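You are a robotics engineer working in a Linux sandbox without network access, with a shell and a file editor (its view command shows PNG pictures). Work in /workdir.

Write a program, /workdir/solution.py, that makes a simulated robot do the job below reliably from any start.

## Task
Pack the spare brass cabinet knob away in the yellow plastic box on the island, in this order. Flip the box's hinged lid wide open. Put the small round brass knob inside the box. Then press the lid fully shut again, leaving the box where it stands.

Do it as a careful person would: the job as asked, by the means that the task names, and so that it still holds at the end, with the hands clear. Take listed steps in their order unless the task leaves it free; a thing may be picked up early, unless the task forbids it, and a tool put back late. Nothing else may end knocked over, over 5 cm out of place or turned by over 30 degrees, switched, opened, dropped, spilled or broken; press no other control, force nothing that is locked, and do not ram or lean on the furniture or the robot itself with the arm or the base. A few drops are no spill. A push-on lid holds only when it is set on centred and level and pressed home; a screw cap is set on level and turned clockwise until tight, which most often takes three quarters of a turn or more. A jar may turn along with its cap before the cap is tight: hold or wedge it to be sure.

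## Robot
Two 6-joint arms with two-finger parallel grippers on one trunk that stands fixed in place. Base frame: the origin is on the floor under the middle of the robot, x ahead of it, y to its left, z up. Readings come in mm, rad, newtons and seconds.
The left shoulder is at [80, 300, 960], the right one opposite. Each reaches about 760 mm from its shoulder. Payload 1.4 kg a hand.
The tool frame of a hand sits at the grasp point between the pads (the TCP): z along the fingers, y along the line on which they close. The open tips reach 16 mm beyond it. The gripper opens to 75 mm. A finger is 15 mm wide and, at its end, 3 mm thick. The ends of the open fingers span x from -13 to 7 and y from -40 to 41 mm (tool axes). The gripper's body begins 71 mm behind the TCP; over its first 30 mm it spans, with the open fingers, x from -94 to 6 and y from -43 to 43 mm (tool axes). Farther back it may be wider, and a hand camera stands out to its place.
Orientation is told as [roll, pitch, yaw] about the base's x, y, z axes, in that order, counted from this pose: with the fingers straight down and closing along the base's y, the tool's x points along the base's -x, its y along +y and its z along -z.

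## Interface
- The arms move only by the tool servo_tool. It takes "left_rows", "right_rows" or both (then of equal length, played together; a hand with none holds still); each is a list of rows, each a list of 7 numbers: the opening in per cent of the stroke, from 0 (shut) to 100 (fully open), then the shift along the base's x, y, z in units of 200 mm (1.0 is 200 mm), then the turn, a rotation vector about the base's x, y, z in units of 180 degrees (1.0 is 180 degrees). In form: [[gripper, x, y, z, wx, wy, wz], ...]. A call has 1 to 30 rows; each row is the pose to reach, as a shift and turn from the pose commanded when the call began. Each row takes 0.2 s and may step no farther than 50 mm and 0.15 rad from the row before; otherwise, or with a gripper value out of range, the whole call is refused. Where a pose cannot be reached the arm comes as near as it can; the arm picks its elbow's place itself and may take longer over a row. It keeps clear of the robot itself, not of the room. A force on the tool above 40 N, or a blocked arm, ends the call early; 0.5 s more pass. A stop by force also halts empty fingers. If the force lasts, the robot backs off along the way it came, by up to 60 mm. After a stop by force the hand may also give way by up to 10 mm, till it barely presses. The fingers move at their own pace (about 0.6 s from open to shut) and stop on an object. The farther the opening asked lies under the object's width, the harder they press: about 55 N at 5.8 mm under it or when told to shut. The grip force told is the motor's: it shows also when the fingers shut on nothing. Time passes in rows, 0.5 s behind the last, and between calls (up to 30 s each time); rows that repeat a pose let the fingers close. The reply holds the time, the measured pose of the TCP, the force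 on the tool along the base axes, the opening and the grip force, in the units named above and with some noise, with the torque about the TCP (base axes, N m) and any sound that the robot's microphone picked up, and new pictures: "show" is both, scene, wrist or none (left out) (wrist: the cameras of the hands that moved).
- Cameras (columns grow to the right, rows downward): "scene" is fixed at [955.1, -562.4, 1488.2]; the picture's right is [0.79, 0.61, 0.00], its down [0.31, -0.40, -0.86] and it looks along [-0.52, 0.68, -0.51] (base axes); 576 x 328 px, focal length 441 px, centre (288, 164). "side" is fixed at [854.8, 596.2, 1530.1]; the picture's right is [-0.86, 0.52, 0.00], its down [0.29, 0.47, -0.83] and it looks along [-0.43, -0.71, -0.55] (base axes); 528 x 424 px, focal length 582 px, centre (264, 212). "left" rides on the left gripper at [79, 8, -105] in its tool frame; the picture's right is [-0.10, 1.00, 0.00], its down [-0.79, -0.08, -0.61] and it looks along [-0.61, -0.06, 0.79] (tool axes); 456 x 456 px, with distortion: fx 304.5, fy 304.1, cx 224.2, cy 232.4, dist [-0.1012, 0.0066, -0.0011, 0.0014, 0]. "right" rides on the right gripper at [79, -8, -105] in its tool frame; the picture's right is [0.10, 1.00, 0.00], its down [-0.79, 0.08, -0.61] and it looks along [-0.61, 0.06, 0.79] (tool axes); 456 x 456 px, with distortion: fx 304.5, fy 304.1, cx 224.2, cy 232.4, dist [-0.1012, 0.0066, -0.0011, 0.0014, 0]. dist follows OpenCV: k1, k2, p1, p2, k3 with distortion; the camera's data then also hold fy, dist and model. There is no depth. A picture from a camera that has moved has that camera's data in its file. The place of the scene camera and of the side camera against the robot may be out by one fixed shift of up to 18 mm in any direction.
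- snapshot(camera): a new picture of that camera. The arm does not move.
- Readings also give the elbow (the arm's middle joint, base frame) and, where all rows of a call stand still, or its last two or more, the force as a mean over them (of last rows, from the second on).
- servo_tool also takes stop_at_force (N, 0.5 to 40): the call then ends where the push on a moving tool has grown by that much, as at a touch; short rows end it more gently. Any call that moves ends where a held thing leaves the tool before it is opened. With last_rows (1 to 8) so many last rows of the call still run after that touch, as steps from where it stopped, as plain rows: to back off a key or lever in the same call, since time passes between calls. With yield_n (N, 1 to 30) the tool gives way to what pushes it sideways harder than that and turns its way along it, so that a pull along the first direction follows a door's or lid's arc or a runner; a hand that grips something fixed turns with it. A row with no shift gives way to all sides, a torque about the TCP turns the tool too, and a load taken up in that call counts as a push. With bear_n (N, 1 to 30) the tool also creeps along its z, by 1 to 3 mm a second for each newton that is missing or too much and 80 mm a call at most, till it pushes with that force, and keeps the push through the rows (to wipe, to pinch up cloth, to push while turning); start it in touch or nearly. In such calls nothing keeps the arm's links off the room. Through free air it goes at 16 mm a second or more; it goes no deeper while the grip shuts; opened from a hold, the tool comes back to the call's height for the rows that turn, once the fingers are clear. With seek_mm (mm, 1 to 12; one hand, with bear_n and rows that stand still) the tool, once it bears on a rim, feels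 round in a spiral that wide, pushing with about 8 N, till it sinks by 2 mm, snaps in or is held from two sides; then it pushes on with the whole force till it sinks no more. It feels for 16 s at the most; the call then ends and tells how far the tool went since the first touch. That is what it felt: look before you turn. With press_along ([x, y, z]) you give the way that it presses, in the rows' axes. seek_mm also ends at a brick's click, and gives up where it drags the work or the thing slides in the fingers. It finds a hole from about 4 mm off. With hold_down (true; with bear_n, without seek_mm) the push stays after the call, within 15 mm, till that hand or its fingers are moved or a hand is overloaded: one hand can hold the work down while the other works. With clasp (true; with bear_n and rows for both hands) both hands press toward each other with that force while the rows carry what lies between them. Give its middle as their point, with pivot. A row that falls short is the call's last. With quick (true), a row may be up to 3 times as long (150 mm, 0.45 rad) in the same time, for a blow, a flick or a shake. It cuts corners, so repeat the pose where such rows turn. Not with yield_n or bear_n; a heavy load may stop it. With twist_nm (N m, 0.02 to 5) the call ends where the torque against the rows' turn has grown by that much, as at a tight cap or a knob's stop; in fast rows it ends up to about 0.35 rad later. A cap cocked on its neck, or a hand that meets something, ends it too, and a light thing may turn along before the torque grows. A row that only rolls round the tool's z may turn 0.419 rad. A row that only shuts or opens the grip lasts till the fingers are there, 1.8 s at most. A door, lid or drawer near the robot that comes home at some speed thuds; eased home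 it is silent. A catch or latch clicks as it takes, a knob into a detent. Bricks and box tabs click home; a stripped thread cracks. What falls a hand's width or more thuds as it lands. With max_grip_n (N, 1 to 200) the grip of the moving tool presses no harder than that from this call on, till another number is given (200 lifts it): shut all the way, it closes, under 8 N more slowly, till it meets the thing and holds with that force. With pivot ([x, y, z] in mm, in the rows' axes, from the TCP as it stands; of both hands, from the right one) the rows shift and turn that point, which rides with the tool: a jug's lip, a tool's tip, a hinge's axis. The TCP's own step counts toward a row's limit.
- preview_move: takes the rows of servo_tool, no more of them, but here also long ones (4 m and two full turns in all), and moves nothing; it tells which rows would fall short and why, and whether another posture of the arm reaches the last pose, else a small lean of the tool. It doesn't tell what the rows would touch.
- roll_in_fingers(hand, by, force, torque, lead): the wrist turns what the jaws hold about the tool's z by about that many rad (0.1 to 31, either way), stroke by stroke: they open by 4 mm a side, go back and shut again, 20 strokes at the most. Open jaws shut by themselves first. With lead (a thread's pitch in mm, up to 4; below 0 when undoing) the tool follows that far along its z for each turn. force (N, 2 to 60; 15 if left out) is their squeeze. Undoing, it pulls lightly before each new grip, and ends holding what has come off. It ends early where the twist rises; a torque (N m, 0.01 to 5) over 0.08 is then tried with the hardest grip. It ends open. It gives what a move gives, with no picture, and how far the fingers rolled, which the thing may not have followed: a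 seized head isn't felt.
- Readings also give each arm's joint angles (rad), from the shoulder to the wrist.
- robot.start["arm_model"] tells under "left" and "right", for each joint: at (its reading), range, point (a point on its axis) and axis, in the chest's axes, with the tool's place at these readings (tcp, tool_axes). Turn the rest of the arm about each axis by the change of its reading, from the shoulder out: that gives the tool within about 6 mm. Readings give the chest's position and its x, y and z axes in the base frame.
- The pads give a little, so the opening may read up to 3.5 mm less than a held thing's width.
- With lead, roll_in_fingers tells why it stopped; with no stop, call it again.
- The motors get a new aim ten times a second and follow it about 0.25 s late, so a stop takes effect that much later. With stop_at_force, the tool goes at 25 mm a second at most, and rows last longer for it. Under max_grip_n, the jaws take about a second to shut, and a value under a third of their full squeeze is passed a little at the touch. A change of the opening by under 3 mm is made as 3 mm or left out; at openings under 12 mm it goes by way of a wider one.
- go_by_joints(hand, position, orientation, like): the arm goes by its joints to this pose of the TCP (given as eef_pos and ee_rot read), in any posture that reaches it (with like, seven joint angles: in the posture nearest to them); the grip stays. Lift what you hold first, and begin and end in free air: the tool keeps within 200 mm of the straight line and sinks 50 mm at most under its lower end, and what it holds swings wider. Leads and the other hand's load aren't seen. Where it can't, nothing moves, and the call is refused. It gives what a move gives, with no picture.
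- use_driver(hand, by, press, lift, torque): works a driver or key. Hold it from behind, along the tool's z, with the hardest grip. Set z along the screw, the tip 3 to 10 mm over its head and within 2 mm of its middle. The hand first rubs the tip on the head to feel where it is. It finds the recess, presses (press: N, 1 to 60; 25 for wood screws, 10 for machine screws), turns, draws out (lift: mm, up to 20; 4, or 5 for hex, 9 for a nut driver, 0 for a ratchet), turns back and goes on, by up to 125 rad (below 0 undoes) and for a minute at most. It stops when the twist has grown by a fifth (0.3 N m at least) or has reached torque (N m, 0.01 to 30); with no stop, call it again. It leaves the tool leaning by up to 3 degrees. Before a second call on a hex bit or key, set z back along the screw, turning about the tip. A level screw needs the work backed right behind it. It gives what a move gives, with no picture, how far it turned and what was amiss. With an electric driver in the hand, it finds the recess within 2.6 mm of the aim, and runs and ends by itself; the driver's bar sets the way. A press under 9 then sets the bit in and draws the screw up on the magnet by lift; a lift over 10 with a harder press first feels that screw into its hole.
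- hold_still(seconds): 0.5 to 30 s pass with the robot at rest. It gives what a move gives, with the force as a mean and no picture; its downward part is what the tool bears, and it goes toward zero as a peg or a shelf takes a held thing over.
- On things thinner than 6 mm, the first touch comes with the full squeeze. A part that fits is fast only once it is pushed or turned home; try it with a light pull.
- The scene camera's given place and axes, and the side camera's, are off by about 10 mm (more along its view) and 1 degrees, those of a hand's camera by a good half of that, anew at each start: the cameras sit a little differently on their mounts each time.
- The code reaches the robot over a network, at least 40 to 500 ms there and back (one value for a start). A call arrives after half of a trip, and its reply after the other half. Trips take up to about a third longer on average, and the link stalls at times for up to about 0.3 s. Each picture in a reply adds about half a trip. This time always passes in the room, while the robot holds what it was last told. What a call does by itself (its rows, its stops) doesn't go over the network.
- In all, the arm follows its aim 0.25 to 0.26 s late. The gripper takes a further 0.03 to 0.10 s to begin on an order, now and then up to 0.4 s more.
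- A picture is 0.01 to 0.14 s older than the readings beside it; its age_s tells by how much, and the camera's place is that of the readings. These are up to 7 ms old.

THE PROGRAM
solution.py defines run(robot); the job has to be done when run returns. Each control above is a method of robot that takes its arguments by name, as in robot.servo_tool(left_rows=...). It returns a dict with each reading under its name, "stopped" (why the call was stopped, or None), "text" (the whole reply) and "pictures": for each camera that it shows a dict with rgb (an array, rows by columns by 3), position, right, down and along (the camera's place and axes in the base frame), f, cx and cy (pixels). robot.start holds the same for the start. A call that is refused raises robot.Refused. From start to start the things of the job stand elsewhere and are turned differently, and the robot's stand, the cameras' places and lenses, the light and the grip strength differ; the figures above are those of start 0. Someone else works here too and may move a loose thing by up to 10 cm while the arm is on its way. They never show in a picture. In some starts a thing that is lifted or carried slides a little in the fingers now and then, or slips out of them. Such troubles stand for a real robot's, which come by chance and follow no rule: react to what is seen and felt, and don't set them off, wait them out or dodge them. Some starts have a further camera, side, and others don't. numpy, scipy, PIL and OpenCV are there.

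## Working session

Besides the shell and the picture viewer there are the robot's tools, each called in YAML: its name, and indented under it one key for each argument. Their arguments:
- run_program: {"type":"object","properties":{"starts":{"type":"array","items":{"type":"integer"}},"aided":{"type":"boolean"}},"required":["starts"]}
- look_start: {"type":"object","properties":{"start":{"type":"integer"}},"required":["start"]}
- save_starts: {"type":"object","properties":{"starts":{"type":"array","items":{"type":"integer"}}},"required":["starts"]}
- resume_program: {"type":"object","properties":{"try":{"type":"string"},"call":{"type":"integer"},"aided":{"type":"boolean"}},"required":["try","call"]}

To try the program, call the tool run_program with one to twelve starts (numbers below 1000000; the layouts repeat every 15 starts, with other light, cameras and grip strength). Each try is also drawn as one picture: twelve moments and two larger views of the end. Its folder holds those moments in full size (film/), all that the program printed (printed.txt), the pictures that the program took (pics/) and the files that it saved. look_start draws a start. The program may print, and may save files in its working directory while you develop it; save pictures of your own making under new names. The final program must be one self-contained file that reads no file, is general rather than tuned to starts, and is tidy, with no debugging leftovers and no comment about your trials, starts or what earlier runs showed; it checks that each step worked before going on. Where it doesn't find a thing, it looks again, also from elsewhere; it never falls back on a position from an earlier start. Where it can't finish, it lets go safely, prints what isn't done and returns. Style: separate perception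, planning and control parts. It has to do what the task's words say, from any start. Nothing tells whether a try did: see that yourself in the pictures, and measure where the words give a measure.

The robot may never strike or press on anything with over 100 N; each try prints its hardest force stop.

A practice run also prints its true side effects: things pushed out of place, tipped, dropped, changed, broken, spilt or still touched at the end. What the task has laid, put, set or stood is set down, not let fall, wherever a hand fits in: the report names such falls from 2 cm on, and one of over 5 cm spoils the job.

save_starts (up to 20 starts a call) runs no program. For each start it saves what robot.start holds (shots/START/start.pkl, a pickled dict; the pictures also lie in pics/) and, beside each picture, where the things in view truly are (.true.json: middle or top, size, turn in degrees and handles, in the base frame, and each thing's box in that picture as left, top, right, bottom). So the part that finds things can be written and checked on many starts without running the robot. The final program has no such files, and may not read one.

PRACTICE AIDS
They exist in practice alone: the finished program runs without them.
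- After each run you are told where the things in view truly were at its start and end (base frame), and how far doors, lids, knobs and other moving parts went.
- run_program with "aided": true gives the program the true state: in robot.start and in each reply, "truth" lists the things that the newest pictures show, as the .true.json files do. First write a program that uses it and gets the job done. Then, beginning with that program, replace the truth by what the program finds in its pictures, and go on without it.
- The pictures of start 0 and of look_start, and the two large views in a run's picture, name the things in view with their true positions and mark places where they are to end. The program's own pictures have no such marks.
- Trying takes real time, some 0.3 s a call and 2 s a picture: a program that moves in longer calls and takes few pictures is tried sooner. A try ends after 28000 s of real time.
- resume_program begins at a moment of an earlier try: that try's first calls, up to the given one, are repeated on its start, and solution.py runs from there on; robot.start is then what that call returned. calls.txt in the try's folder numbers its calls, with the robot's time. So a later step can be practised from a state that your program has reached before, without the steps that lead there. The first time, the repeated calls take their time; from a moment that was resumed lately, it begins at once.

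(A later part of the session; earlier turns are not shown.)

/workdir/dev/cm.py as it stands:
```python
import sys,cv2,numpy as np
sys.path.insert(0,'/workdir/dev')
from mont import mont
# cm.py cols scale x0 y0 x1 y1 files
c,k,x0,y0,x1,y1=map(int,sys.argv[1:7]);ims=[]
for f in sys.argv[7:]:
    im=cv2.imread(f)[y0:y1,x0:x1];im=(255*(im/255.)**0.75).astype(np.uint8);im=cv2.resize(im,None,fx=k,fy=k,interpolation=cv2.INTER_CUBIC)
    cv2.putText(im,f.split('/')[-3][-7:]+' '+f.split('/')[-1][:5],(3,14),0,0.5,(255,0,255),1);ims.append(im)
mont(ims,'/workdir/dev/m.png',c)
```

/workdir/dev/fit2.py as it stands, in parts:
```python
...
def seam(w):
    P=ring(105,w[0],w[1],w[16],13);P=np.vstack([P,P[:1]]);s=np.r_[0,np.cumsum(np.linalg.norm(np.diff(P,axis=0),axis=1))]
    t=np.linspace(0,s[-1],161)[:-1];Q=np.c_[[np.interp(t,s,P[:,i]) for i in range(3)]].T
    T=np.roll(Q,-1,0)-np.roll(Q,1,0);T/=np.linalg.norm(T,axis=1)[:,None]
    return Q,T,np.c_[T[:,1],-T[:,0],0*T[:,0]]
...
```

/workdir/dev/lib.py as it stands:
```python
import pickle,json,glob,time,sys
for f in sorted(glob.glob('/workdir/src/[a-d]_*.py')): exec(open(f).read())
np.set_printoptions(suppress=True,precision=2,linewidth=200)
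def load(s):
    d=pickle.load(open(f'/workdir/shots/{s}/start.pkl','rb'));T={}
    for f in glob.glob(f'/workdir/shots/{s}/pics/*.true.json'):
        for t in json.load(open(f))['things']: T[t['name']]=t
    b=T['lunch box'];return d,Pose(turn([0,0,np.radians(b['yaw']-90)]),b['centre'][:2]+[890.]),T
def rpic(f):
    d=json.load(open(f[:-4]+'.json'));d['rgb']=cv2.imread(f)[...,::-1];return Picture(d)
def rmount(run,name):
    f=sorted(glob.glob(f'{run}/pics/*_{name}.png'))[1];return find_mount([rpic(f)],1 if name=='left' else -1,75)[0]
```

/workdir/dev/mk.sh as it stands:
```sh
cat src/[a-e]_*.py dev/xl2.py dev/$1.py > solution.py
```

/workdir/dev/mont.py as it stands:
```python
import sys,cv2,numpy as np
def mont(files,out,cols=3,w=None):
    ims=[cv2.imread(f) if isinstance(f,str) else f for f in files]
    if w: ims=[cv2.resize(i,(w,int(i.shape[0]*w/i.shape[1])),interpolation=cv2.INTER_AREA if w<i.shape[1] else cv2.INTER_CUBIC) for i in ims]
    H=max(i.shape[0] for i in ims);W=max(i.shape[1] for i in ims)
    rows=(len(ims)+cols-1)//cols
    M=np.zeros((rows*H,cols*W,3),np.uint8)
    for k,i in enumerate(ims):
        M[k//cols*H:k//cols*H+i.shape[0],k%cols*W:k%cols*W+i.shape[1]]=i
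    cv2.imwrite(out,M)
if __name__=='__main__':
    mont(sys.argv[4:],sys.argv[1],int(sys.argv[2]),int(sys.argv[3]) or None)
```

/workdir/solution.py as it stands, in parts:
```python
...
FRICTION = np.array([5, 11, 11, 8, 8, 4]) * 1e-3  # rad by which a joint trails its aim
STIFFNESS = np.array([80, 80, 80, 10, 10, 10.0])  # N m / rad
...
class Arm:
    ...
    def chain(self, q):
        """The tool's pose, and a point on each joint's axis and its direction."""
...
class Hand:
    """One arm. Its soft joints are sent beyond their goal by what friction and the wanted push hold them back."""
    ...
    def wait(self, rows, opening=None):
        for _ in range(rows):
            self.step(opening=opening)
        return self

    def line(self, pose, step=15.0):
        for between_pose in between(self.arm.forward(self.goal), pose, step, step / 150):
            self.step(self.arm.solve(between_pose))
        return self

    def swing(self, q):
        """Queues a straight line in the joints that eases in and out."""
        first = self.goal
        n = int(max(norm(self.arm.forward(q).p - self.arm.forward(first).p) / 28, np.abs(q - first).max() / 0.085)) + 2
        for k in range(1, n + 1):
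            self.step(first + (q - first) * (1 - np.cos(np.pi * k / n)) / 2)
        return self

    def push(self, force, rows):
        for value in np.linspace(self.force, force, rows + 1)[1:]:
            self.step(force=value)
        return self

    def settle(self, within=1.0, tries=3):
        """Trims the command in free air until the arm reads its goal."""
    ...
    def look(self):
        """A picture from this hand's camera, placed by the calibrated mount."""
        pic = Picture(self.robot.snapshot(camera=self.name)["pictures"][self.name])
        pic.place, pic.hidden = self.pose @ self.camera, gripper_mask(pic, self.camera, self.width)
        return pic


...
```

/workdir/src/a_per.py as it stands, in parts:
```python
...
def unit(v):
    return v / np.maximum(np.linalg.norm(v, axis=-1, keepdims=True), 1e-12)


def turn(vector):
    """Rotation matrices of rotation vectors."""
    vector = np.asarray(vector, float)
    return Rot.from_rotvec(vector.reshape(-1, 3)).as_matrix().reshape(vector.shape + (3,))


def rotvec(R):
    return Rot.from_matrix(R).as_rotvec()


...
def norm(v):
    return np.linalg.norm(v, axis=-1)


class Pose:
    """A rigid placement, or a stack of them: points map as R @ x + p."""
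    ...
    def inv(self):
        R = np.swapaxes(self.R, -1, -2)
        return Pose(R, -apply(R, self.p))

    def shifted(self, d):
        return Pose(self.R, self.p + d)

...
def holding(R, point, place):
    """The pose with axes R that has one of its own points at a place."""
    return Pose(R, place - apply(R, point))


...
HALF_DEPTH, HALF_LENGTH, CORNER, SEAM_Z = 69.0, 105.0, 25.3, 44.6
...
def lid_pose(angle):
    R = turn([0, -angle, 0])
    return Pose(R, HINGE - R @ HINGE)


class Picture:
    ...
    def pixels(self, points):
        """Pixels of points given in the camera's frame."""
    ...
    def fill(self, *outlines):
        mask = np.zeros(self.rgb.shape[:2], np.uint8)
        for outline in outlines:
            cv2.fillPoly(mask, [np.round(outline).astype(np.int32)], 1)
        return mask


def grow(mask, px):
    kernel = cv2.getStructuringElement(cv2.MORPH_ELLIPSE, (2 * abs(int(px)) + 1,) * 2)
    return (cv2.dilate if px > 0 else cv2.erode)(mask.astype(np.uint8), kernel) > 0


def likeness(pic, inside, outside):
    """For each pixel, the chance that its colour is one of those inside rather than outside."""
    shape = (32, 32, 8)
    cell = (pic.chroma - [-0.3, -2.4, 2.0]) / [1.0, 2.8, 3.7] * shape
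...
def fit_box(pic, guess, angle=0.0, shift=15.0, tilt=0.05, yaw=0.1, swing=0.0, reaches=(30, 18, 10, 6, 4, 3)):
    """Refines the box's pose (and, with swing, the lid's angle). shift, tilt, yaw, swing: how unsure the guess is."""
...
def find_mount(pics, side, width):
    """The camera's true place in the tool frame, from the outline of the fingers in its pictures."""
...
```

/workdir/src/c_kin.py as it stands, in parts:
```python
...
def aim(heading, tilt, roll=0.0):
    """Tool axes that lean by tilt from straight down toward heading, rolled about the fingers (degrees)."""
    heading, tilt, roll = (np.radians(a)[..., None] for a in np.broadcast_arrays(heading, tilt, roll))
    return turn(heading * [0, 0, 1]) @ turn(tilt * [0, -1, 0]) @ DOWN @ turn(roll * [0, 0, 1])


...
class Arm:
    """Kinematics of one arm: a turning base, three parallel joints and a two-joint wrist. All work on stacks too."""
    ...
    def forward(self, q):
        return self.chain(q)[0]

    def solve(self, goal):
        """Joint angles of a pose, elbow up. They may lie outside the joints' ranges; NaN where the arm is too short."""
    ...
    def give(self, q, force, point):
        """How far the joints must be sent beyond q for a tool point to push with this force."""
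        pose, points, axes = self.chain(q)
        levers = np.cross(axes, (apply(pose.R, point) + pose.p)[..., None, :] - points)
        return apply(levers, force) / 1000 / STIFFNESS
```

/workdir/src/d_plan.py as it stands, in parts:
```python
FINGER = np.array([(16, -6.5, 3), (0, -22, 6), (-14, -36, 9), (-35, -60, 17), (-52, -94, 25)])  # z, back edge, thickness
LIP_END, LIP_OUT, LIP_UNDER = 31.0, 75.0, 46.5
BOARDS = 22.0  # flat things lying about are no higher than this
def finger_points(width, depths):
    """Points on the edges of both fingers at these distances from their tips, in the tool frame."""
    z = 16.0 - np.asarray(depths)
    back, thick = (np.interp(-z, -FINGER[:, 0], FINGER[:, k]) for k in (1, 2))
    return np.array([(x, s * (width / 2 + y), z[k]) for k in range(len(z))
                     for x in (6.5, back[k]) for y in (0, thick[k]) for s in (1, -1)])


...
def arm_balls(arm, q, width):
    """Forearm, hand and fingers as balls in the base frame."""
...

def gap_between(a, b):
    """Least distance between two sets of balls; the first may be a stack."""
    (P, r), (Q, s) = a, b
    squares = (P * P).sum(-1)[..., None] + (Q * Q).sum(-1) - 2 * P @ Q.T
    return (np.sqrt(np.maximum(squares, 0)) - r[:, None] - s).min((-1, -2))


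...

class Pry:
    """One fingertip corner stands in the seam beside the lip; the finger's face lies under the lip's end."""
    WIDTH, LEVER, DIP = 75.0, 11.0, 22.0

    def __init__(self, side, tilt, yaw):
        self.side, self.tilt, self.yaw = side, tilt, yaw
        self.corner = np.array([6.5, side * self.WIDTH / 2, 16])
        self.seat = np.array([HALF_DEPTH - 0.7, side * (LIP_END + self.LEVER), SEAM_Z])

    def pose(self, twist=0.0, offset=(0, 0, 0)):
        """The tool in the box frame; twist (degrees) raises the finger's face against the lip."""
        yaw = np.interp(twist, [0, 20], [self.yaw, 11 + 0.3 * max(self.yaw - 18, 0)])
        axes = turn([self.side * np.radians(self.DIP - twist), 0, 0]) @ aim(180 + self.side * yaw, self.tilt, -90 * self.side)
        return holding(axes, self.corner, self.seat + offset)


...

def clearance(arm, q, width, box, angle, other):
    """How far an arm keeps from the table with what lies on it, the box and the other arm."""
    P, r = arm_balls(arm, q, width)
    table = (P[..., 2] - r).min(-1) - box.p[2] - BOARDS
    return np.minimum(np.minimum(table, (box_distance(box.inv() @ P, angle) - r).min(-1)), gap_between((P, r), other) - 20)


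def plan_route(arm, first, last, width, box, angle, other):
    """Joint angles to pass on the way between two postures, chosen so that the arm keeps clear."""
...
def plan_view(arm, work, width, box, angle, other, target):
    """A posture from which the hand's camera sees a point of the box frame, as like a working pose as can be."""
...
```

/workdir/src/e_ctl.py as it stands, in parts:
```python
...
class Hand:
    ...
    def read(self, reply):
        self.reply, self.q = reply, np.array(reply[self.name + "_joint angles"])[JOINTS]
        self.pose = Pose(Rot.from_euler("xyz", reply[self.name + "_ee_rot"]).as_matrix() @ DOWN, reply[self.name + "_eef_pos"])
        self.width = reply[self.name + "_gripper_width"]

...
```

```bash
cd /workdir; cp src/d_plan.py dev/old_plan.py; python3 - <<'E'
s=open('src/d_plan.py').read()
a=s.index('class Pry:');b=s.index('def clearance(')
new='''def grid(*axes):
    return [a.ravel() for a in np.meshgrid(*axes)]


def about(axis, degrees):
    return turn(np.radians(degrees)[..., None] * np.asarray(axis, float))


def least_room(arm, box, *poses):
    return np.min([arm.room(arm.solve(box @ pose)) for pose in poses], 0)


class Unlatching:
    """One hand pinches the lip by its ends; the other one's shut fingertips stand on the rim of the base, in the seam."""

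    def __init__(self, lifter, holder, pinch, hook, tip, outward, note=''):
        self.lifter, self.holder, self.pinch, self.hook, self.tip, self.outward = lifter, holder, pinch, hook, tip, outward
        self.seat, self.note = hook @ tip, note


def plan_pinch(arm, box):
    """The best pose (box frame) with the fingers' slanted edges along the wall either side of the lip, and its rating."""
    tilt, twist = grid(np.arange(45, 67, 1.5), np.arange(-20, 21, 1.0))
    drop = LIP_END * np.abs(np.sin(np.radians(twist)))
    poses = holding(about([1, 0, 0], twist) @ aim(180, tilt), [-6.5, 0, 16], np.c_[70 + 0 * drop, 0 * drop, 43 - drop])
    room = least_room(arm, box, poses, poses.shifted([18, 0, 3]), lid_pose(0.07) @ poses)
    bare = (7 + 2 * drop) * np.tan(np.radians(tilt - 45))
    rating = np.where(room > 0.015, 12 * np.minimum(room, 0.08) - 0.04 * np.abs(twist) - 0.3 * np.abs(bare - 0.4), -np.inf)
    best = rating.argmax()
    return rating[best], poses[best], f'tilt {tilt[best]} twist {twist[best]} room {room[best]:.2f}'


def plan_hooks(arm, box, other):
    """Steep stands of the fingertips on the rim round the front corners, with ratings."""
    side, spot, slope, lean, roll = grid([1, -1], [45, 60, 75, 90, 100, 112], [18, 22, 26], np.arange(-40, 41, 5), [1, -1])
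    angle = np.radians(np.minimum(spot, 90))
    outward = np.c_[np.cos(angle), side * np.sin(angle), 0 * angle]
    along = np.cross([0, 0, 1], outward)
    seat = np.c_[HALF_DEPTH - CORNER - np.maximum(spot - 90, 0), side * (HALF_LENGTH - CORNER), SEAM_Z + 0 * angle] + outward * (CORNER - 0.6)
    z = unit(along * np.tan(np.radians(lean))[:, None] - outward * np.tan(np.radians(slope))[:, None] - [0, 0, 1])
    x = unit(np.cross(outward + along * np.clip(-lean / 100, -0.15, 0.15)[:, None], z)) * roll[:, None]
    R = np.stack([x, np.cross(z, x), z], -1)
    tip = np.c_[6.5 * np.clip(-x[:, 2] / 0.08, -1, 1), -3 * np.sign((R[..., 1] * outward).sum(1)), 16 + 0 * angle]
    poses = holding(R, tip, seat)
    q = np.nan_to_num(arm.solve(box @ poses))
    sent = q + arm.give(q, (-6 * outward - [0, 0, 22]) @ box.R.T, tip)
    room = least_room(arm, box, poses, poses.shifted(20 * outward + [0, 0, 22]))
    keep = np.where(room > 0.03)[0]
    gap, loaded = gap_between(arm_balls(arm, q[keep], 0), other), arm.room(sent[keep])
    lead = norm(arm.forward(sent[keep]).p - (box @ poses[keep]).p)
    rating = (5 * np.minimum(room[keep], 0.15) + 5 * np.minimum(loaded, 0.05) - 0.04 * np.abs(slope[keep] - 21) - 0.015 * np.abs(lean[keep])
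              - 0.006 * np.abs(spot[keep] - 66) - 0.03 * np.maximum(40 - gap, 0) - 0.1 * np.maximum(20 - gap, 0) - 0.002 * lead)
    return [(rating[i], poses[k], tip[k], outward[k], f'side {side[k]} spot {spot[k]} slope {slope[k]} lean {lean[k]} roll {roll[k]} room {room[k]:.2f} {loaded[i]:.2f} gap {gap[i]:.0f} lead {lead[i]:.0f}')
            for i, k in enumerate(keep) if gap[i] > 10]


def plan_unlatching(arms, box):
    """Ways to unlatch the lid, best first."""
    ways = []
    for lifter, holder in (("left", "right"), ("right", "left")):
        rating, pinch, note = plan_pinch(arms[lifter], box)
        if np.isfinite(rating):
            other = arm_balls(arms[lifter], arms[lifter].solve(box @ pinch), 70)
            ways += [(rating + more, Unlatching(lifter, holder, pinch, hook, tip, outward, note + ' | ' + n2))
                     for more, hook, tip, outward, n2 in plan_hooks(arms[holder], box, other)]
    return [way for _, way in sorted(ways, key=lambda way: -way[0])]


'''
s=s[:a]+new+s[b:]
s=s.replace("LIP_END, LIP_OUT, LIP_UNDER = 31.0, 75.0, 46.5","LIP_END, LIP_OUT, LIP_UNDER = 35.0, 75.0, 46.5")
open('src/d_plan.py','w').write(s)
E
cat > dev/s9.py <<'E'
exec(open('/workdir/dev/lib.py').read())
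for s in range(15):
    d,box,T=load(s);arms={n:Arm(d,n) for n in('left','right')};t=time.time()
    w=plan_unlatching(arms,box)
    print(s,len(w),'%.1fs'%(time.time()-t),*( [w[0].lifter,w[0].note] if w else []))
E
python3 dev/s9.py
```

```text
0 383 0.1s left tilt 48.0 twist 0.0 room 0.94 | side 1 spot 75 slope 22 lean 0 roll -1 room 0.23 0.25 gap 41 lead 121
1 380 0.1s right tilt 48.0 twist 0.0 room 1.01 | side -1 spot 75 slope 22 lean 0 roll 1 room 0.54 0.66 gap 41 lead 54
2 85 0.0s left tilt 48.0 twist 0.0 room 0.29 | side 1 spot 90 slope 22 lean -15 roll 1 room 0.33 0.32 gap 46 lead 109
3 28 0.0s left tilt 46.5 twist -7.0 room 0.10 | side 1 spot 112 slope 22 lean -30 roll 1 room 0.58 0.47 gap 41 lead 142
4 147 0.0s left tilt 48.0 twist 0.0 room 0.41 | side 1 spot 90 slope 22 lean 0 roll 1 room 0.22 0.37 gap 44 lead 67
5 427 0.0s right tilt 48.0 twist 0.0 room 1.05 | side -1 spot 75 slope 22 lean 0 roll 1 room 0.17 0.20 gap 41 lead 98
6 229 0.0s left tilt 48.0 twist 0.0 room 0.75 | side 1 spot 90 slope 22 lean 0 roll 1 room 0.37 0.42 gap 44 lead 91
7 346 0.0s left tilt 48.0 twist 0.0 room 1.07 | side 1 spot 75 slope 22 lean 0 roll -1 room 0.41 0.35 gap 41 lead 119
8 83 0.0s right tilt 46.5 twist 6.0 room 0.10 | side -1 spot 90 slope 26 lean 15 roll -1 room 0.29 0.37 gap 40 lead 91
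9 499 0.1s right tilt 48.0 twist 0.0 room 1.15 | side -1 spot 75 slope 22 lean 0 roll 1 room 0.68 0.70 gap 41 lead 81
10 394 0.1s right tilt 48.0 twist 0.0 room 1.10 | side -1 spot 75 slope 22 lean 0 roll 1 room 0.58 0.67 gap 41 lead 65
11 135 0.0s left tilt 46.5 twist -10.0 room 0.11 | side 1 spot 90 slope 26 lean 0 roll 1 room 0.23 0.36 gap 30 lead 80
12 55 0.0s right tilt 46.5 twist 6.0 room 0.09 | side -1 spot 90 slope 26 lean 20 roll -1 room 0.33 0.32 gap 38 lead 120
13 398 0.1s left tilt 48.0 twist 0.0 room 1.16 | side 1 spot 75 slope 22 lean 0 roll -1 room 0.45 0.44 gap 41 lead 105
14 455 0.1s right tilt 48.0 twist 0.0 room 0.91 | side -1 spot 75 slope 22 lean 0 roll 1 room 0.68 0.73 gap 41 lead 65
```

```bash
cd /workdir; python3 - <<'E'
s=open('src/a_per.py').read()
s=s.replace('''        return mask


def grow(''','''        return mask

    def hide(self, centres, radii):
        """Marks the pixels behind these balls (base frame) as hidden."""
        X = self.place.inv() @ centres
        for x, pixel, r in zip(X, self.pixels(X), radii):
            if x[2] > max(r, 0.4 * norm(x)):
                cv2.circle(self.hidden, tuple(int(v) for v in pixel), int(self.f[0] * r / x[2]), 1, -1)


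def grow(''')
open('src/a_per.py','w').write(s)
s=open('src/d_plan.py').read()
s=s.replace('''def gap_between(''','''def arm_cover(arm, q, width):
    """Balls that together cover the hand and the forearm."""
    P, r = arm_balls(arm, q, width)
    fingers = finger_points(width, np.arange(0, 69, 8)).reshape(-1, 2, 4, 3)
    blades = np.linspace(fingers[:, 0], fingers[:, 1], 6).reshape(-1, 3)
    return np.vstack([P, arm.forward(q) @ blades]), np.r_[r, np.zeros(len(blades))] + 9


def gap_between(''')
open('src/d_plan.py','w').write(s)
E
cat > src/f_job.py <<'E'


class Failed(Exception):
    """A step did not work."""


class Job:
    def __init__(self, robot):
        self.robot = robot
        self.hands = {name: Hand(robot, name) for name in ("left", "right")}
        self.arms = {name: hand.arm for name, hand in self.hands.items()}
        self.angle = 0.0

    def other(self, hand):
        return self.hands["left" if hand.name == "right" else "right"]

    def play(self, **options):
        play(*self.hands.values(), **options)

    def obstacle(self, hand):
        other = self.other(hand)
        return arm_balls(other.arm, other.goal, other.opening)

    def go(self, hand, q, opening=None):
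        """Moves an arm through free air."""
        hand.opening = hand.opening if opening is None else opening
        for via in plan_route(hand.arm, hand.goal, q, hand.opening, hand.box, self.angle, self.obstacle(hand)):
            hand.swing(via)
        self.play()

    def get_ready(self):
        for hand in self.hands.values():
            hand.line(Pose(aim(0, 20), hand.pose.p + [-20, 0, 130]), 30)
        self.play()
        for hand in self.hands.values():
            hand.rest = hand.goal
            hand.camera = find_mount([hand.look()], hand.arm.side, hand.width)[0]

    def see_box(self, hand, near=False, **options):
        """Fits the box in a new picture of this hand's camera."""
        pic, other = hand.look(), self.other(hand)
        P, r = arm_cover(other.arm, other.q, other.width)
        pic.hide(hand.box @ other.box.inv() @ P, r)
        fit = fit_box(pic, hand.box, self.angle, **(dict(tilt=0.02, yaw=0.04) if near else {}), **options)
        log_fit(hand, fit)
        if fit and fit.support > 0.55:
            hand.box = fit.pose
        return fit

    def view_box(self, hand, work, target, opening):
        self.go(hand, plan_view(hand.arm, hand.box @ work, opening, hand.box, self.angle, self.obstacle(hand), target), opening)
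        return self.see_box(hand)

    def pinch_lip(self, hand, pinch):
        self.view_box(hand, pinch, [40, 0, 45], 75)
        self.go(hand, hand.arm.solve(hand.box @ pinch.shifted([22, 0, 15])))
        for _ in range(5):
            hand.line(hand.box @ pinch.shifted([18, 0, 3]), 5)
            self.play()
            self.see_box(hand, near=True)
            hand.line(hand.box @ pinch.shifted([8, 0, 1]), 4)
            self.play()
            hand.settle(0.8, 4)
            hand.line(hand.box @ pinch.shifted([-1.5, 0, 0]), 2.5).wait(1)
            self.play()
            hand.wait(3, 60)
            self.play()
            log('pinch', hand.width, hand.reply[hand.name + '_finger_force'], (hand.box.inv() @ hand.pose).p - pinch.p, H=hand)
            if hand.width > 66:
                return
            hand.line(hand.box @ pinch.shifted([8, 0, 1]), 4).wait(2, 75)
        raise Failed("the lip could not be pinched")

    def load(self, way, inward, down, up, rows):
        lifter, holder = self.hands[way.lifter], self.hands[way.holder]
        holder.push(holder.box.R @ (-inward * way.outward - [0, 0, down]), rows)
        lifter.push(lifter.box.R @ (inward * way.outward + [0, 0, up]), rows)

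    def tip_offset(self, way):
        holder = self.hands[way.holder]
        d = holder.box.inv() @ holder.pose @ way.tip - way.seat
        return np.array([d @ way.outward, d @ np.cross([0, 0, 1], way.outward), d[2]])

    def seat_hook(self, way):
        lifter, holder = self.hands[way.lifter], self.hands[way.holder]
        holder.point, lifter.point = way.tip, way.pinch.inv() @ np.array([72, way.seat[1], 48])
        self.go(holder, holder.arm.solve(holder.box @ way.hook.shifted(20 * way.outward + [0, 0, 22])), 0)
        self.see_box(holder, near=True)
        holder.line(holder.box @ way.hook.shifted(6 * way.outward + [0, 0, 7]), 5)
        holder.line(holder.box @ way.hook.shifted(-3 * way.outward + [0, 0, 6]), 3)
        self.play()
        for inward, down, rows in ((5, 0, 3), (5, 5, 6), (5, 8, 5)):
            self.load(way, inward, down, 0, rows)
            self.play()
            log(' seat', down, self.tip_offset(way), holder.box.R.T @ wrench(holder), H=holder)
            if self.tip_offset(way)[2] < -8:
                return False
        holder.goal = holder.q
        return True

    def lift_lip(self, way, peak):
        lifter = self.hands[way.lifter]
        rows, start, q = int(peak / 3) + 2, lifter.pose, lifter.goal
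        down = 1.05 * peak + 4
        self.load(way, max(0.3 * down, 4), down, peak, rows)
        self.load(way, max(0.3 * down, 4), down, peak, 3)
        self.load(way, 4, 9, 4, rows)
        self.load(way, 4, 9, 4, 1)
        self.play()
        d = lifter.box.R.T @ (lifter.pose.p - start.p)
        log(' pulse', peak, self.tip_offset(way), 'H', d, lifter.width, H=lifter)
        return d[2]

    def let_go(self, way):
        lifter, holder = self.hands[way.lifter], self.hands[way.holder]
        self.load(way, 0, 0, 0, 5)
        self.play()
        holder.goal = holder.q
        holder.line(holder.pose.shifted(holder.box.R @ (12 * way.outward + [0, 0, 3])), 5)
        holder.line(holder.box @ way.hook.shifted(20 * way.outward + [0, 0, 22]))
        self.play()

    def unlatch(self):
        way = plan_unlatching(self.arms, self.hands["left"].box)[0]
        log(way.lifter, way.note)
        lifter, holder = self.hands[way.lifter], self.hands[way.holder]
        self.pinch_lip(lifter, way.pinch)
        self.view_box(holder, way.hook, way.seat * [0.5, 0.6, 1], 30)
        peak, z0 = 8, lifter.pose.p[2]
        for _ in range(3):
            try:
                if self.seat_hook(way):
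                    while peak < 30:
                        self.lift_lip(way, peak)
                        if self.tip_offset(way)[2] < -10 or lifter.pose.p[2] - z0 > 6.5 or lid_now(lifter) > 2:
                            break
                        peak += 3
            except Stopped as e:
                log('STOP', e)
            self.let_go(way)
            log(' free', H=lifter)
            if lid_now(lifter) > 2:
                break
        lifter.wait(2, 75).line(lifter.box @ way.pinch.shifted([18, 0, 3]), 5)
        self.play()
        self.see_box(lifter, near=True)
        log('END', peak, H=lifter)
E
cat > dev/xl3.py <<'E'


np.set_printoptions(suppress=True,precision=1,linewidth=200)
def things(r):
    t=r.get('truth') or []
    if isinstance(t,dict): t=t['things']
    return {x['name']:x for x in t}
def tbox(r):
    b=things(r)['lunch box'];return Pose(turn([0,0,np.radians(b['yaw']-90)]),b['centre'][:2]+[890.])
B0=[]
def tr(r):
    T=things(r);o=''
    if 'lunch box' in T:
        b=T['lunch box'];v=np.array(b['centre']+[b['yaw']],float)
        if not B0: B0.append(v)
        d=v-B0[0];o+=f" |box {d[0]:.0f},{d[1]:.0f},{d[2]:.0f} {(d[3]+180)%360-180:.0f}d"+(f" t{b['tilt']}" if b['tilt'] else '')
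    if 'lunch box lid' in T: o+=f" lid {T['lunch box lid']['now']}"
    return o
def extra(r): return [ln[:120] for ln in r['text'].split('\n') if ln and not ln.startswith(('left_','right_','chest','t:','left joints','right joints'))]
def wrench(H):
    qc=H.arm.solve(H.command);pose,P,A=H.arm.chain(H.q);J=np.cross(A,pose@H.point-P)/1000
    tau=STIFFNESS*(qc-H.q);w=1/(STIFFNESS*FRICTION)
    return np.linalg.lstsq(J*w[:,None],tau*w,rcond=None)[0]
def lead(h): return round(norm(h.command.p-h.pose.p))
def lid_now(H): return things(H.reply)['lunch box lid']['now']
def log(*a,H=None):
    print(*[round(float(x),2) if isinstance(x,(float,np.floating)) else x for x in a],*([tr(H.reply),*extra(H.reply)] if H else []))
def log_fit(h,F):
    if F is None: print('  NO FIT',h.name);return
    d=h.box.inv()@F.pose;print('  fit',h.name[0],'%.2f'%F.support,F.count,d.p,np.degrees(rotvec(d.R)),'%.1f'%np.degrees(F.angle))
E
cat > dev/e31.py <<'E'
def run(robot):
    J=Job(robot);tr(robot.start)
    for h in J.hands.values(): h.box=tbox(robot.start)
    J.get_ready();J.unlatch()
E
echo 'cat src/[a-z]_*.py dev/xl3.py dev/$1.py > solution.py' > dev/mk.sh; sh dev/mk.sh e31; python3 -c "import solution"
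```

```text
(no output)
```

run_program:
  starts: [1,13,3]
  aided: true

```text
start 1: the program crashed; ended at 45 s after 27 calls; force stops 0; side effects: none; picture: runs/034_start1/film.png
truly, at the start (base frame, mm): lunch box lid middle [487.0, 127.0, 957.0], turned to -0.0 degrees (shut 0.0, open 105.0); brass cabinet knob middle [563.0, -275.0, 903.0], turned 121.0 degrees; lunch box middle [489.0, 128.0, 911.0], turned -68.0 degrees; shelf edge with loose banding middle [710.0, 350.0, 899.0], turned 90.0 degrees; undrilled drawer front middle [740.0, -320.0, 899.0], turned 88.0 degrees
truly, at the end (base frame, mm): lunch box lid middle [505.0, 138.0, 960.0], turned to 2.5 degrees (shut 0.0, open 105.0); brass cabinet knob middle [563.0, -275.0, 903.0], turned 121.0 degrees; lunch box middle [506.0, 139.0, 912.0], turned -61.0 degrees; shelf edge with loose banding middle [710.0, 350.0, 899.0], turned 90.0 degrees; patched filler panel middle [740.0, 30.0, 899.0], turned 92.0 degrees
truly, parts that move: lunch box lid turns from 0 (shut) to 105 (open) degrees: -0 at the start, -0 to 15.9 on the way, 2.5 at the end
right tilt 48.0 twist 0.0 room 1.01 | side -1 spot 75 slope 22 lean 0 roll 1 room 0.54 0.66 gap 41 lead 54
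  fit r 0.80 218 [ 0.5  5.5 -3.6] [ 0.8 -0.9  0.2] 0.0
  fit r 0.86 136 [-2.3  0.4  1.7] [ 0.1  0.6 -0.6] 0.0
pinch 69.1 49.3 [-1.4 -0.1  0.1]  |box 0,0,1 -1d lid 0.0
  fit l 0.98 108 [ 4.6 -1.6 -6.8] [-1.3 -1.  -1.5] 0.0
  fit l 0.97 107 [0.6 2.  0.7] [-0.1 -0.1 -0.3] 0.0
 seat 0 [-5.1 -1.9  6.5] [-1.5  5.4 -1.5]  |box 1,0,1 -1d lid -0.0
 seat 5 [-3.4 -3.   1.4] [-1.2  4.9 -4.5]  |box 1,0,1 -1d lid -0.0
 seat 8 [-2.9 -2.9 -1.2] [-1.1  4.5 -6.2]  |box 1,1,1 0d lid -0.0
 pulse 8 [-2.6 -3.5 -2.2] H [-0.9  0.1  1.7] 69.1  |box 1,1,1 0d lid 0.1
 pulse 11 [-2.7 -3.7 -2.2] H [-0.4 -0.1  0.1] 69.1  |box 1,1,1 0d lid 0.1
 pulse 14 [ -1.8 -13.9  -2.3] H [-15.5  -7.4  41.7] 68.5  |box 10,8,7 0d t4 lid 15.9
Traceback (most recent call last):
  File "solution.py", line 871, in run
    J.get_ready();J.unlatch()
                  ~~~~~~~~~^^
  File "solution.py", line 830, in unlatch
    self.let_go(way)
    ~~~~~~~~~~~^^^^^
  File "solution.py", line 807, in let_go
    self.play()
    ~~~~~~~~~^^
  File "solution.py", line 708, in play
    play(*self.hands.values(), **options)
    ~~~~^^^^^^^^^^^^^^^^^^^^^^^^^^^^^^^^^
  File "solution.py", line 690, in play
    raise Stopped(reply["stopped"])
<run_path>.Stopped: stopped in row 4 (right hand): the held thing left the tool; the commanded pose is now the measured one

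start 13: the program ran to its end; ended at 128 s after 80 calls; force stops 0; side effects: lunch box was pushed out of place; picture: runs/034_start13/film.png
truly, at the start (base frame, mm): lunch box lid middle [589.0, 83.0, 957.0], turned to -0.0 degrees (shut 0.0, open 105.0); brass cabinet knob middle [652.0, -89.0, 903.0], turned -84.0 degrees; lunch box middle [591.0, 82.0, 911.0], turned -117.0 degrees; shelf edge with loose banding middle [810.0, 350.0, 899.0], turned 90.0 degrees; undrilled drawer front middle [840.0, -320.0, 899.0], turned 88.0 degrees
truly, at the end (base frame, mm): lunch box lid middle [636.0, 50.0, 957.0], turned to -0.0 degrees (shut 0.0, open 105.0); brass cabinet knob middle [652.0, -89.0, 903.0], turned -84.0 degrees; lunch box middle [638.0, 48.0, 912.0], turned -121.0 degrees; patched filler panel middle [840.0, 30.0, 899.0], turned 92.0 degrees; shelf edge with loose banding middle [810.0, 350.0, 899.0], turned 90.0 degrees
truly, parts that move: lunch box lid turns from 0 (shut) to 105 (open) degrees: -0 at the start, -0 to 0.1 on the way, -0 at the end
left tilt 48.0 twist 0.0 room 1.16 | side 1 spot 75 slope 22 lean 0 roll -1 room 0.45 0.44 gap 41 lead 105
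  fit l 0.94 271 [-3.  -2.1 -0.4] [-1.4  0.1 -0.9] 0.0
  fit l 0.94 154 [0.1 0.8 0. ] [-0.   0.6 -0.2] 0.0
pinch 59.9 0.0 [-0.5  0.1 -1.3]  |box 3,-1,1 1d lid 0.0
  fit l 0.94 154 [-3.2 -1.2  1.1] [-0.   0.3  0.6] 0.0
pinch 59.9 0.0 [-0.9 -0.7 -0.3]  |box 5,-2,1 1d lid -0.0
  fit l 0.93 153 [-2.7 -0.1 -0.4] [-0.  -0.1  0.7] 0.0
pinch 59.9 0.3 [ 0.7  0.8 -2.2]  |box 7,-3,1 1d lid 0.0
  fit l 0.95 158 [-1.5 -0.5  0.1] [-0.   0.1  0.3] 0.0
pinch 59.9 0.1 [ 0.1  1.7 -1.1]  |box 9,-3,1 1d lid 0.0
  fit l 0.95 151 [-2.3 -0.5 -0. ] [-0.1 -0.  -0.1] 0.0
pinch 69.1 46.3 [ 0.2  1.  -1. ]  |box 10,-2,1 1d lid 0.0
  fit r 0.94 133 [-6.3 -9.7 10.8] [-1.3  1.1  1.1] 0.0
  fit r 0.94 102 [ 0.7 -0.6 -0.9] [-0.3  0.3  0.3] 0.0
 seat 0 [-8.9 -4.6 11.2] [-1.7 -4.9 -1.1]  |box 11,-2,1 1d lid -0.0
 seat 5 [-7.7 -8.6 -1.6] [-1.8 -2.9 -3.5]  |box 10,-3,1 1d lid 0.0
 seat 8 [-7.5 -8.6 -2.9] [-1.9 -2.9 -6.3]  |box 10,-3,1 1d lid 0.0
 pulse 8 [ -8.2 -11.4  -3.6] H [-1.  -0.4  1.4] 69.1  |box 11,-3,1 1d lid 0.0
 pulse 11 [ -8.1 -10.7  -3.6] H [0.  0.6 0.9] 69.1  |box 11,-3,1 1d lid 0.1
STOP stopped in row 7 (left hand): the arm was blocked; the commanded pose is now the measured one
 free  |box 11,-2,1 2d lid 0.0 stops so far: 1
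  fit r 0.94 102 [-3.8  1.6  0.9] [-0.1 -0.1  0.8] 0.0
 seat 0 [-4.7  1.1  3. ] [-1.1 -5.1  0.2]  |box 11,-2,1 2d lid -0.0 stops so far: 1
 seat 5 [-3.2  1.  -2.8] [-0.7 -4.1 -3.5]  |box 11,-3,1 2d lid 0.0 stops so far: 1
 seat 8 [-3.   0.9 -4. ] [-0.8 -4.3 -6.1]  |box 11,-3,1 2d lid 0.0 stops so far: 1
 pulse 14 [-2.7  1.8 -5. ] H [-1.2  0.1  2. ] 69.1  |box 11,-3,1 2d lid 0.1 stops so far: 1
STOP stopped in row 10 (left hand): the held thing left the tool; the commanded pose is now the measured one
 free  |box 47,-34,1 -4d lid -0.0 stops so far: 1
  NO FIT right
 seat 0 [-20.6   3.4  10.5] [ 0.2 -1.9  1. ]  |box 47,-34,1 -4d lid -0.0 stops so far: 1
 seat 5 [-17.5   1.7  -3.3] [ 0.2 -1.  -1.9]  |box 47,-34,1 -4d lid -0.0 stops so far: 1
 seat 8 [ -9.    2.5 -29.5] [0.5 0.3 0.5]  |box 47,-34,1 -4d lid -0.0 stops so far: 1
 free  |box 47,-34,1 -4d lid -0.0 stops so far: 1
  fit l 0.91 117 [-47.1  10.4  -1.9] [-0.1 -0.3 -4. ] 0.0
END 17  |box 47,-34,1 -4d lid -0.0 stops so far: 1

start 3: the program crashed; ended at 75 s after 51 calls; force stops 0; side effects: none; picture: runs/034_start3/film.png
truly, at the start (base frame, mm): lunch box lid middle [493.0, 148.0, 957.0], turned to -0.0 degrees (shut 0.0, open 105.0); brass cabinet knob middle [545.0, -100.0, 903.0], turned 18.0 degrees; lunch box middle [493.0, 145.0, 911.0], turned 173.0 degrees; shelf edge with loose banding middle [710.0, 350.0, 899.0], turned 90.0 degrees; undrilled drawer front middle [740.0, -320.0, 899.0], turned 88.0 degrees
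truly, at the end (base frame, mm): lunch box lid middle [489.0, 144.0, 957.0], turned to -0.0 degrees (shut 0.0, open 105.0); brass cabinet knob middle [545.0, -100.0, 903.0], turned 18.0 degrees; lunch box middle [489.0, 141.0, 912.0], turned 174.0 degrees; shelf edge with loose banding middle [710.0, 350.0, 899.0], turned 90.0 degrees; patched filler panel middle [740.0, 30.0, 899.0], turned 92.0 degrees; drawer bottom on its frame middle [900.0, 370.0, 901.0], turned 90.0 degrees; cabinet bar pull middle [880.0, 50.0, 896.0], turned 90.0 degrees
truly, parts that move: lunch box lid turns from 0 (shut) to 105 (open) degrees: -0 at the start, -0 to -0 on the way, -0 at the end
left tilt 46.5 twist -7.0 room 0.10 | side 1 spot 112 slope 22 lean -30 roll 1 room 0.58 0.47 gap 41 lead 142
  fit l 0.94 240 [ 0.4  2.8 -4. ] [ 1.1 -0.2 -0.2] 0.0
  fit l 0.89 136 [-1.8 -0.9  1.7] [-0.3  0.6  0.1] 0.0
pinch 60.0 0.6 [ 0.8 -0.2 -1.8]  |box -1,-1,1 0d lid -0.0
  fit l 0.90 146 [ 0.9  1.  -0.8] [ 0.1 -0.1  0.6] 0.0
pinch 60.0 0.5 [-1.6  0.1 -2.8]  |box -2,-2,1 0d lid -0.0
  fit l 0.87 139 [-1.2  0.6  0. ] [-0.   0.1  0.1] 0.0
pinch 60.0 0.2 [-1.3  0.6 -3.8]  |box -3,-3,1 1d lid 0.0
  fit l 0.87 135 [-0.4  0.6  0.1] [0.  0.2 0.2] 0.0
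pinch 60.0 0.0 [-1.5 -0.2 -2.9]  |box -4,-3,1 1d lid -0.0
  fit l 0.88 138 [-0.7  0.8 -0.4] [-0.  -0.1  0.3] 0.0
pinch 60.0 0.0 [-0.9  0.1 -3.1]  |box -4,-4,1 1d lid -0.0
Traceback (most recent call last):
  File "solution.py", line 871, in run
    J.get_ready();J.unlatch()
                  ~~~~~~~~~^^
  File "solution.py", line 817, in unlatch
    self.pinch_lip(lifter, way.pinch)
    ~~~~~~~~~~~~~~^^^^^^^^^^^^^^^^^^^
  File "solution.py", line 762, in pinch_lip
    raise Failed("the lip could not be pinched")
<run_path>.Failed: the lip could not be pinched
```

```bash
cd /workdir; grep -il "plate\|latch\|catch" dev/*.py; for i in 1 2 3 4 5 6 7 8 9 10 11 12; do echo "== e$i: $(grep -m2 '#' dev/e$i.py | cut -c1-160 | tr '\n' ' ')"; done; for r in runs/026* runs/027* runs/028*; do echo $r $(grep -c '^N' $r/printed.txt) $(grep POPPED $r/printed.txt); done; ls runs/034_start13/pics | grep png | tr '\n' ' '
```

```text
dev/e24.py
dev/e25.py
dev/e31.py
dev/old_plan.py
dev/s6.py
dev/s9.py
dev/t5.py
== e1: 
== e2: 
== e3: 
== e4:     # push the box at its left end with the side of the finger 
== e5: 
== e6: 
== e7: 
== e8: 
== e9: 
== e10: 
== e11: 
== e12: 
runs/026_start4 5
runs/026_start8 5
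runs/027_start4 5
runs/027_start5 5
runs/027_start6 5
runs/028_start10 2 POPPED 8
runs/028_start4 4
runs/028_start8 4
000_left.png 000_right.png 000_scene.png 000_side.png 002_left.png 003_right.png 006_left.png 009_left.png 020_left.png 027_left.png 038_left.png 049_left.png 060_right.png 062_right.png 076_right.png 089_right.png 099_left.png 
```

```bash
cd /workdir; for i in 3 5 6; do echo "== e$i"; cat dev/e$i.py | cut -c1-220 | head -30; done; python3 dev/cm.py 3 2 110 130 340 290 runs/034_start13/pics/009_left.png runs/034_start13/pics/020_left.png runs/034_start13/pics/049_left.png $(ls runs/034_start3/pics/*_left.png | sed -n '4p;5p;7p')
```

```text
== e3
def run(robot):
    log=[];L=Hand(robot,'left',log);Rr=Hand(robot,'right',log)
    c,n,u,Z=frame(robot.start)
    head=np.degrees(np.arctan2(-n[1],-n[0]))
    L.line(L.p+[-20,0,110],tool(0,15),step=30)
    R=tool(head,88,90);tip=np.array([0,-37.5,16])
    L.joint(c+n*110+Z*60-R@tip,R)
    settle(L,c+n*90+Z*35-R@tip,R)
    settle(L,c+n*66.5+Z*35-R@tip,R,show='wrist')
    for z in range(50,110,4):
        p=c+n*(66.5-max(0,z-60)*0.1)+Z*z-R@tip+L.off
        L.play([((L.p+p)/2,R),(p,R),(p,R),(p,R)],show='wrist' if z%8==2 else 'none')
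        pm,Rm=L.meas();t=pm+Rm@tip-c;print('     tip',round(t@n,1),round(t[2],1),L.r['left_wrist_torque'])
    pickle.dump(log,open('log.pkl','wb'))
== e5
def run(robot):
    log=[];L=Hand(robot,'left',log);Rr=Hand(robot,'right',log)
    c,n,u,Z=frame(robot.start)
    head=np.degrees(np.arctan2(-n[1],-n[0]))
    L.line(L.p+[-20,0,110],tool(0,15),step=30,g=17)
    R=tool(head,98,-90);tip=np.array([0,6.4,16]);up=np.array([0,-6.4,16])
    L.joint(c+n*110+Z*70-R@tip,R)
    settle(L,c+n*90+Z*26-R@tip,R,show='both')
    tipinfo(L,c,n,u,[tip,up])
    for d,z in [(75,26),(70,26),(66,26),(62,28),(60,34),(60,40)]:
        still(L,c+n*d+Z*z-R@tip+L.off,R,n=1,step=3,show='wrist');tipinfo(L,c,n,u,[tip,up])
    for g in [22,27,32,37,45]:
        L.g=g;still(L,L.p+Z*2,R,n=2,show='wrist');tipinfo(L,c,n,u,[np.array([0,s*g*.375,16]) for s in (1,-1)])
    pickle.dump(log,open('log.pkl','wb'))
== e6
def run(robot):
    log=[];L=Hand(robot,'left',log);Rr=Hand(robot,'right',log)
    L.line(L.p+[-20,0,110],tool(0,15),step=30)
    Rr.line(Rr.p+[-20,0,110],tool(0,15),step=30)
    Rr.joint(np.array([440,-20,1100.]),tool(90,52))
    for roll,g in [(0,100),(90,100),(90,0),(-90,17),(0,0)]:
        R=tool(0,90,roll);p=np.array([540,200,1110.])+R@np.array([44,0,0])
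        L.joint(p,R,g=g);log.append(robot.snapshot(camera='right'))
    for t,z in [(98,925),(90,925),(85,925),(80,925)]:
        p=np.array([515,118,z]);R=tool(-27,t,-90)
        print(robot.preview_move(left_rows=[[20,*((p-L.p)/200).tolist(),*(Rot.from_matrix(R@L.R.T).as_rotvec()/np.pi).tolist()]])['text'],L.arm.ik(p,R))
    pickle.dump(log,open('log.pkl','wb'))
```

View /workdir/dev/m.png

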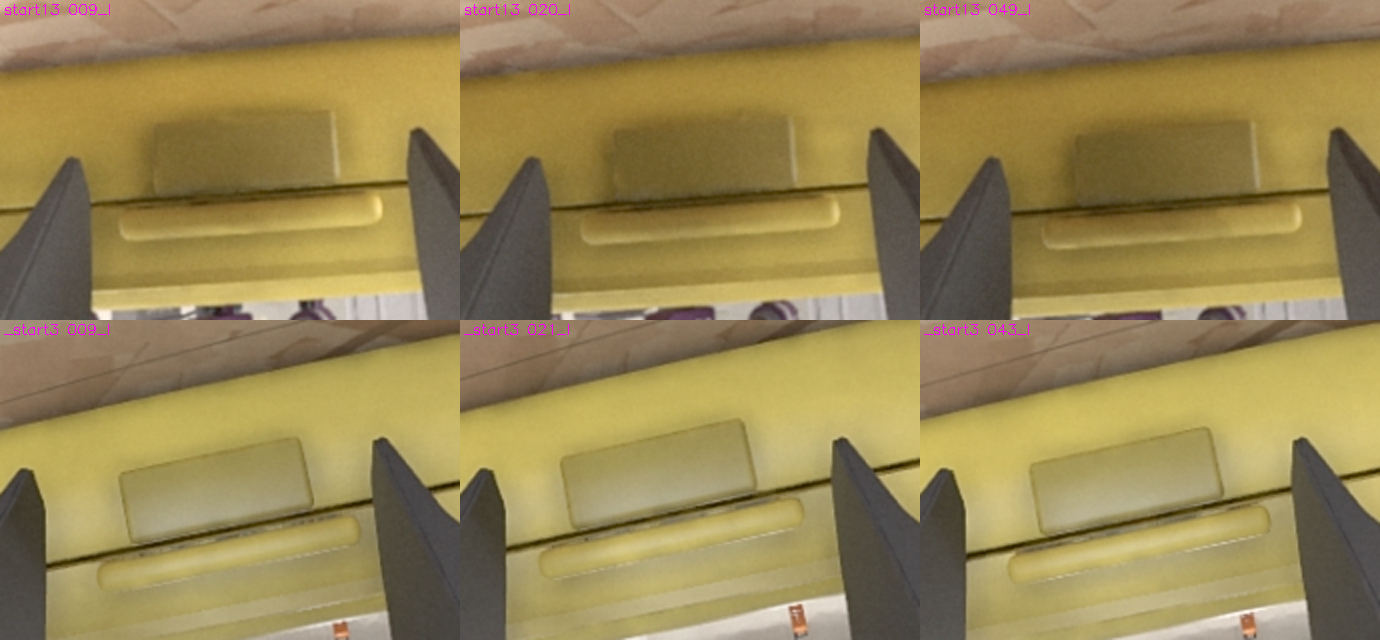

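```bash
cd /workdir; grep -A7 "^N12" runs/028_start4/printed.txt | cut -c1-150;  grep -A6 "^N17" runs/028_start8/printed.txt | cut -c1-150; grep -A6 "^N12" runs/027_start6/printed.txt | cut -c1-150
```

```text
N12 A [61.8 41.9 43.3] back [-64.6  34.2  58. ] F [-10.7  -0.2  -3. ] M 0.7 Fb [ 9.7  0.2 -2.6] 31 14  box 436,-30,912 174 t0 lid -0.0
tw 6.5 A [61.7 42.  43.3] back [-64.6  34.2  58. ] F [-10.2   0.1  -4.1] M 0.8 Fb [ 9.7  0.2 -2.6] 31 14  box 436,-30,912 174 t0 lid -0.0
tw 13.0 A [62.  41.9 43. ] back [-64.7  33.8  57.4] F [-10.1   0.4  -4.5] M 0.8 Fb [ 9.4  0.4 -2.6] 32 14  box 436,-30,912 174 t0 lid 0.0
tw 19.5 A [62.  41.7 42.6] back [-64.7  33.8  57.4] F [-10.2   0.5  -5.3] M 2.0 Fb [ 9.4  0.4 -2.6] 33 14  box 436,-30,912 174 t0 lid 0.2
tw 26.0 A [62.4 42.9 41.8] back [-64.7  33.8  57.3] F [-10.5   0.2  -4.8] M 1.2 Fb [ 9.4  0.4 -2.6] 34 14  box 435,-29,912 174 t0 lid 0.5
tw 32.5 A [61.8 48.6 36.8] back [-64.6  33.8  57.2] F [-9.3 -0.  -3.2] M 0.8 Fb [ 8.9  0.4 -2.3] 34 14  box 433,-27,912 177 t0 lid -0.0
tw 39.0 A [61.1 52.8 35.3] back [-64.4  33.3  57.3] F [-9.7 -0.7 -2.9] M 1.5 Fb [ 8.8  0.5 -2.4] 33 14  box 430,-26,912 179 t0 lid -0.0
unload A [67.6 48.  35.7] back [-65.9  33.7  57. ] F [ 1.2 -0.2  1.8] M 1.0 Fb [ 0.1 -0.   0.8] 10 4  box 431,-26,912 178 t0 lid -0.0
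N17 A [ 63.4 -42.8  37.8] back [-66.6 -35.9  54.1] F [-14.8  -0.6  -3.1] M -0.1 Fb [15.   0.  -3.4] 53 16  box 452,-7,912 18 t0 lid -0.0
tw 6.5 A [ 63.5 -43.9  34. ] back [-66.6 -35.9  54. ] F [-13.   -0.8  -1.5] M -0.1 Fb [15.   0.  -3.4] 50 17  box 452,-7,912 18 t0 lid -0.0
tw 13.0 A [ 62.7 -44.4  26.7] back [-66.6 -35.9  54. ] F [-12.2  -0.8  -1.1] M 0.2 Fb [15.   0.  -3.4] 52 17  box 452,-7,912 19 t0 lid -0.0
unload A [ 71.4 -43.2  38.4] back [-66.4 -34.5  56.6] F [0.5 0.3 2.2] M 0.9 Fb [ 0.6 -0.1  0.8] 10 8  box 452,-8,912 19 t0 lid -0.0
out A [ 94.3 -42.6  60.5] back [-83.4 -36.1  59.9] F [0.2 0.1 0.4] M -1.2 Fb [-2.4 -0.3  0.7] 5 2  box 452,-8,912 19 t0 lid -0.0
N12 A [63.2 47.2 45.5] dip 21.7 back [-63.   51.4  53.4] F [-10.7   0.9  -4.3] M [ 1.  -3.8 -2.3] Fb [ 9.7 -0.9 -1.9] 27 37  box 518,63,912 -164 t0 li
N16 A [62.1 47.6 45.7] dip 21.9 back [-61.9  51.6  53.8] F [-14.1   1.   -5.2] M [ 0.1 -4.3 -2.9] Fb [12.9 -1.1 -3. ] 36 49  box 518,63,912 -164 t0 li
N17 A [62.  47.6 45.5] dip 21.8 back [-61.8  51.6  52.8] F [-15.1   1.   -6.2] M [ 0.5 -7.  -3.5] Fb [13.7 -0.9 -3.4] 37 52  box 518,63,912 -164 t0 li
tw 3.5 A [61.9 47.8 45.5] dip 18.8 back [-61.8  51.7  52.6] F [-15.4   1.5  -7.4] M [ 1.8 -5.6 -2.8] Fb [13.7 -1.  -3.3] 38 52  box 518,63,912 -164 t0
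tw 7.0 A [61.9 48.2 45.2] dip 15.5 back [-61.8  51.7  52.7] F [-15.6   1.4  -7.5] M [ 1.3 -6.2 -2.9] Fb [13.7 -1.  -3.3] 38 52  box 518,63,912 -164 t0
tw 10.5 A [62.  48.4 44.6] dip 12.0 back [-61.8  51.6  52.7] F [-15.6   1.3  -7.3] M [ 1.3 -6.6 -2. ] Fb [13.7 -1.  -3.3] 39 52  box 518,63,912 -164 t
tw 14.0 A [61.9 48.9 44.1] dip 8.6 back [-61.7  51.6  52.7] F [-15.5   0.9  -6.6] M [ 1.6 -5.9 -2. ] Fb [13.7 -1.  -3.3] 40 52  box 518,63,912 -164 t0
```

```bash
cd /workdir; cat > dev/e32.py <<'E'
def run(robot):
    J=Job(robot);b0=tbox(robot.start);tr(robot.start)
    for h in J.hands.values(): h.box=b0
    J.get_ready();H=J.hands['right' if np.degrees(rotvec(b0.R)[2])%360>180 else 'left']
    first=True
    for tilt,z,tw,deep in ((48,43,0,-5),(43,38,0,-5),(43,47,0,-5),(56,47,0,-5),(44,37,-8,-5),(44,41,0,-3.5)):
        pin=holding(about([1,0,0],np.array(tw))@aim(180,tilt),[-6.5,0,16],np.array([69.5,0,z]))
        if first: J.view_box(H,pin,[40,0,45],75);J.go(H,H.arm.solve(H.box@pin.shifted([22,0,15])));first=False
        H.line(H.box@pin.shifted([18,0,3]),5);J.play();F=fit_box(H.look(),H.box,tilt=0.02,yaw=0.04);H.box=F.pose
        H.line(H.box@pin.shifted([8,0,1]),4);J.play();H.settle(0.8,4);t0=tr(H.reply)
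        H.line(H.box@pin.shifted([deep,0,0]),2.5).wait(1);J.play();t1=tr(H.reply);p=(H.box.inv()@H.pose).p-pin.p
        H.wait(6,60);J.play(max_grip_n=10,show='wrist');log(tilt,z,tw,p,'w',H.width,H.reply[H.name+'_finger_force'],t0,t1,H=H)
        if H.width>66:
            H.point=pin.inv()@np.array([72,0,50.]);p0=H.pose@H.point;o=[]
            try:
                for D in (4,7,9,11,13,15,17):
                    H.push([0,0,-D],3);J.play();d=H.box.R.T@(H.pose@H.point-p0);o.append('%.1f:%.1f/%.1f'%(-wrench(H)[2],d[2],H.width))
                    if d[2]<-14: break
            except Stopped as e: o.append(str(e)[28:60])
            log('    ',*o,H=H)
            H.push(np.zeros(3),4);J.play()
        H.wait(3,75);J.play(max_grip_n=200);H.line(H.box@pin.shifted([18,0,3]),5);J.play()
E
sh dev/mk.sh e32; python3 -c "import solution"
```

```text
(no output)
```

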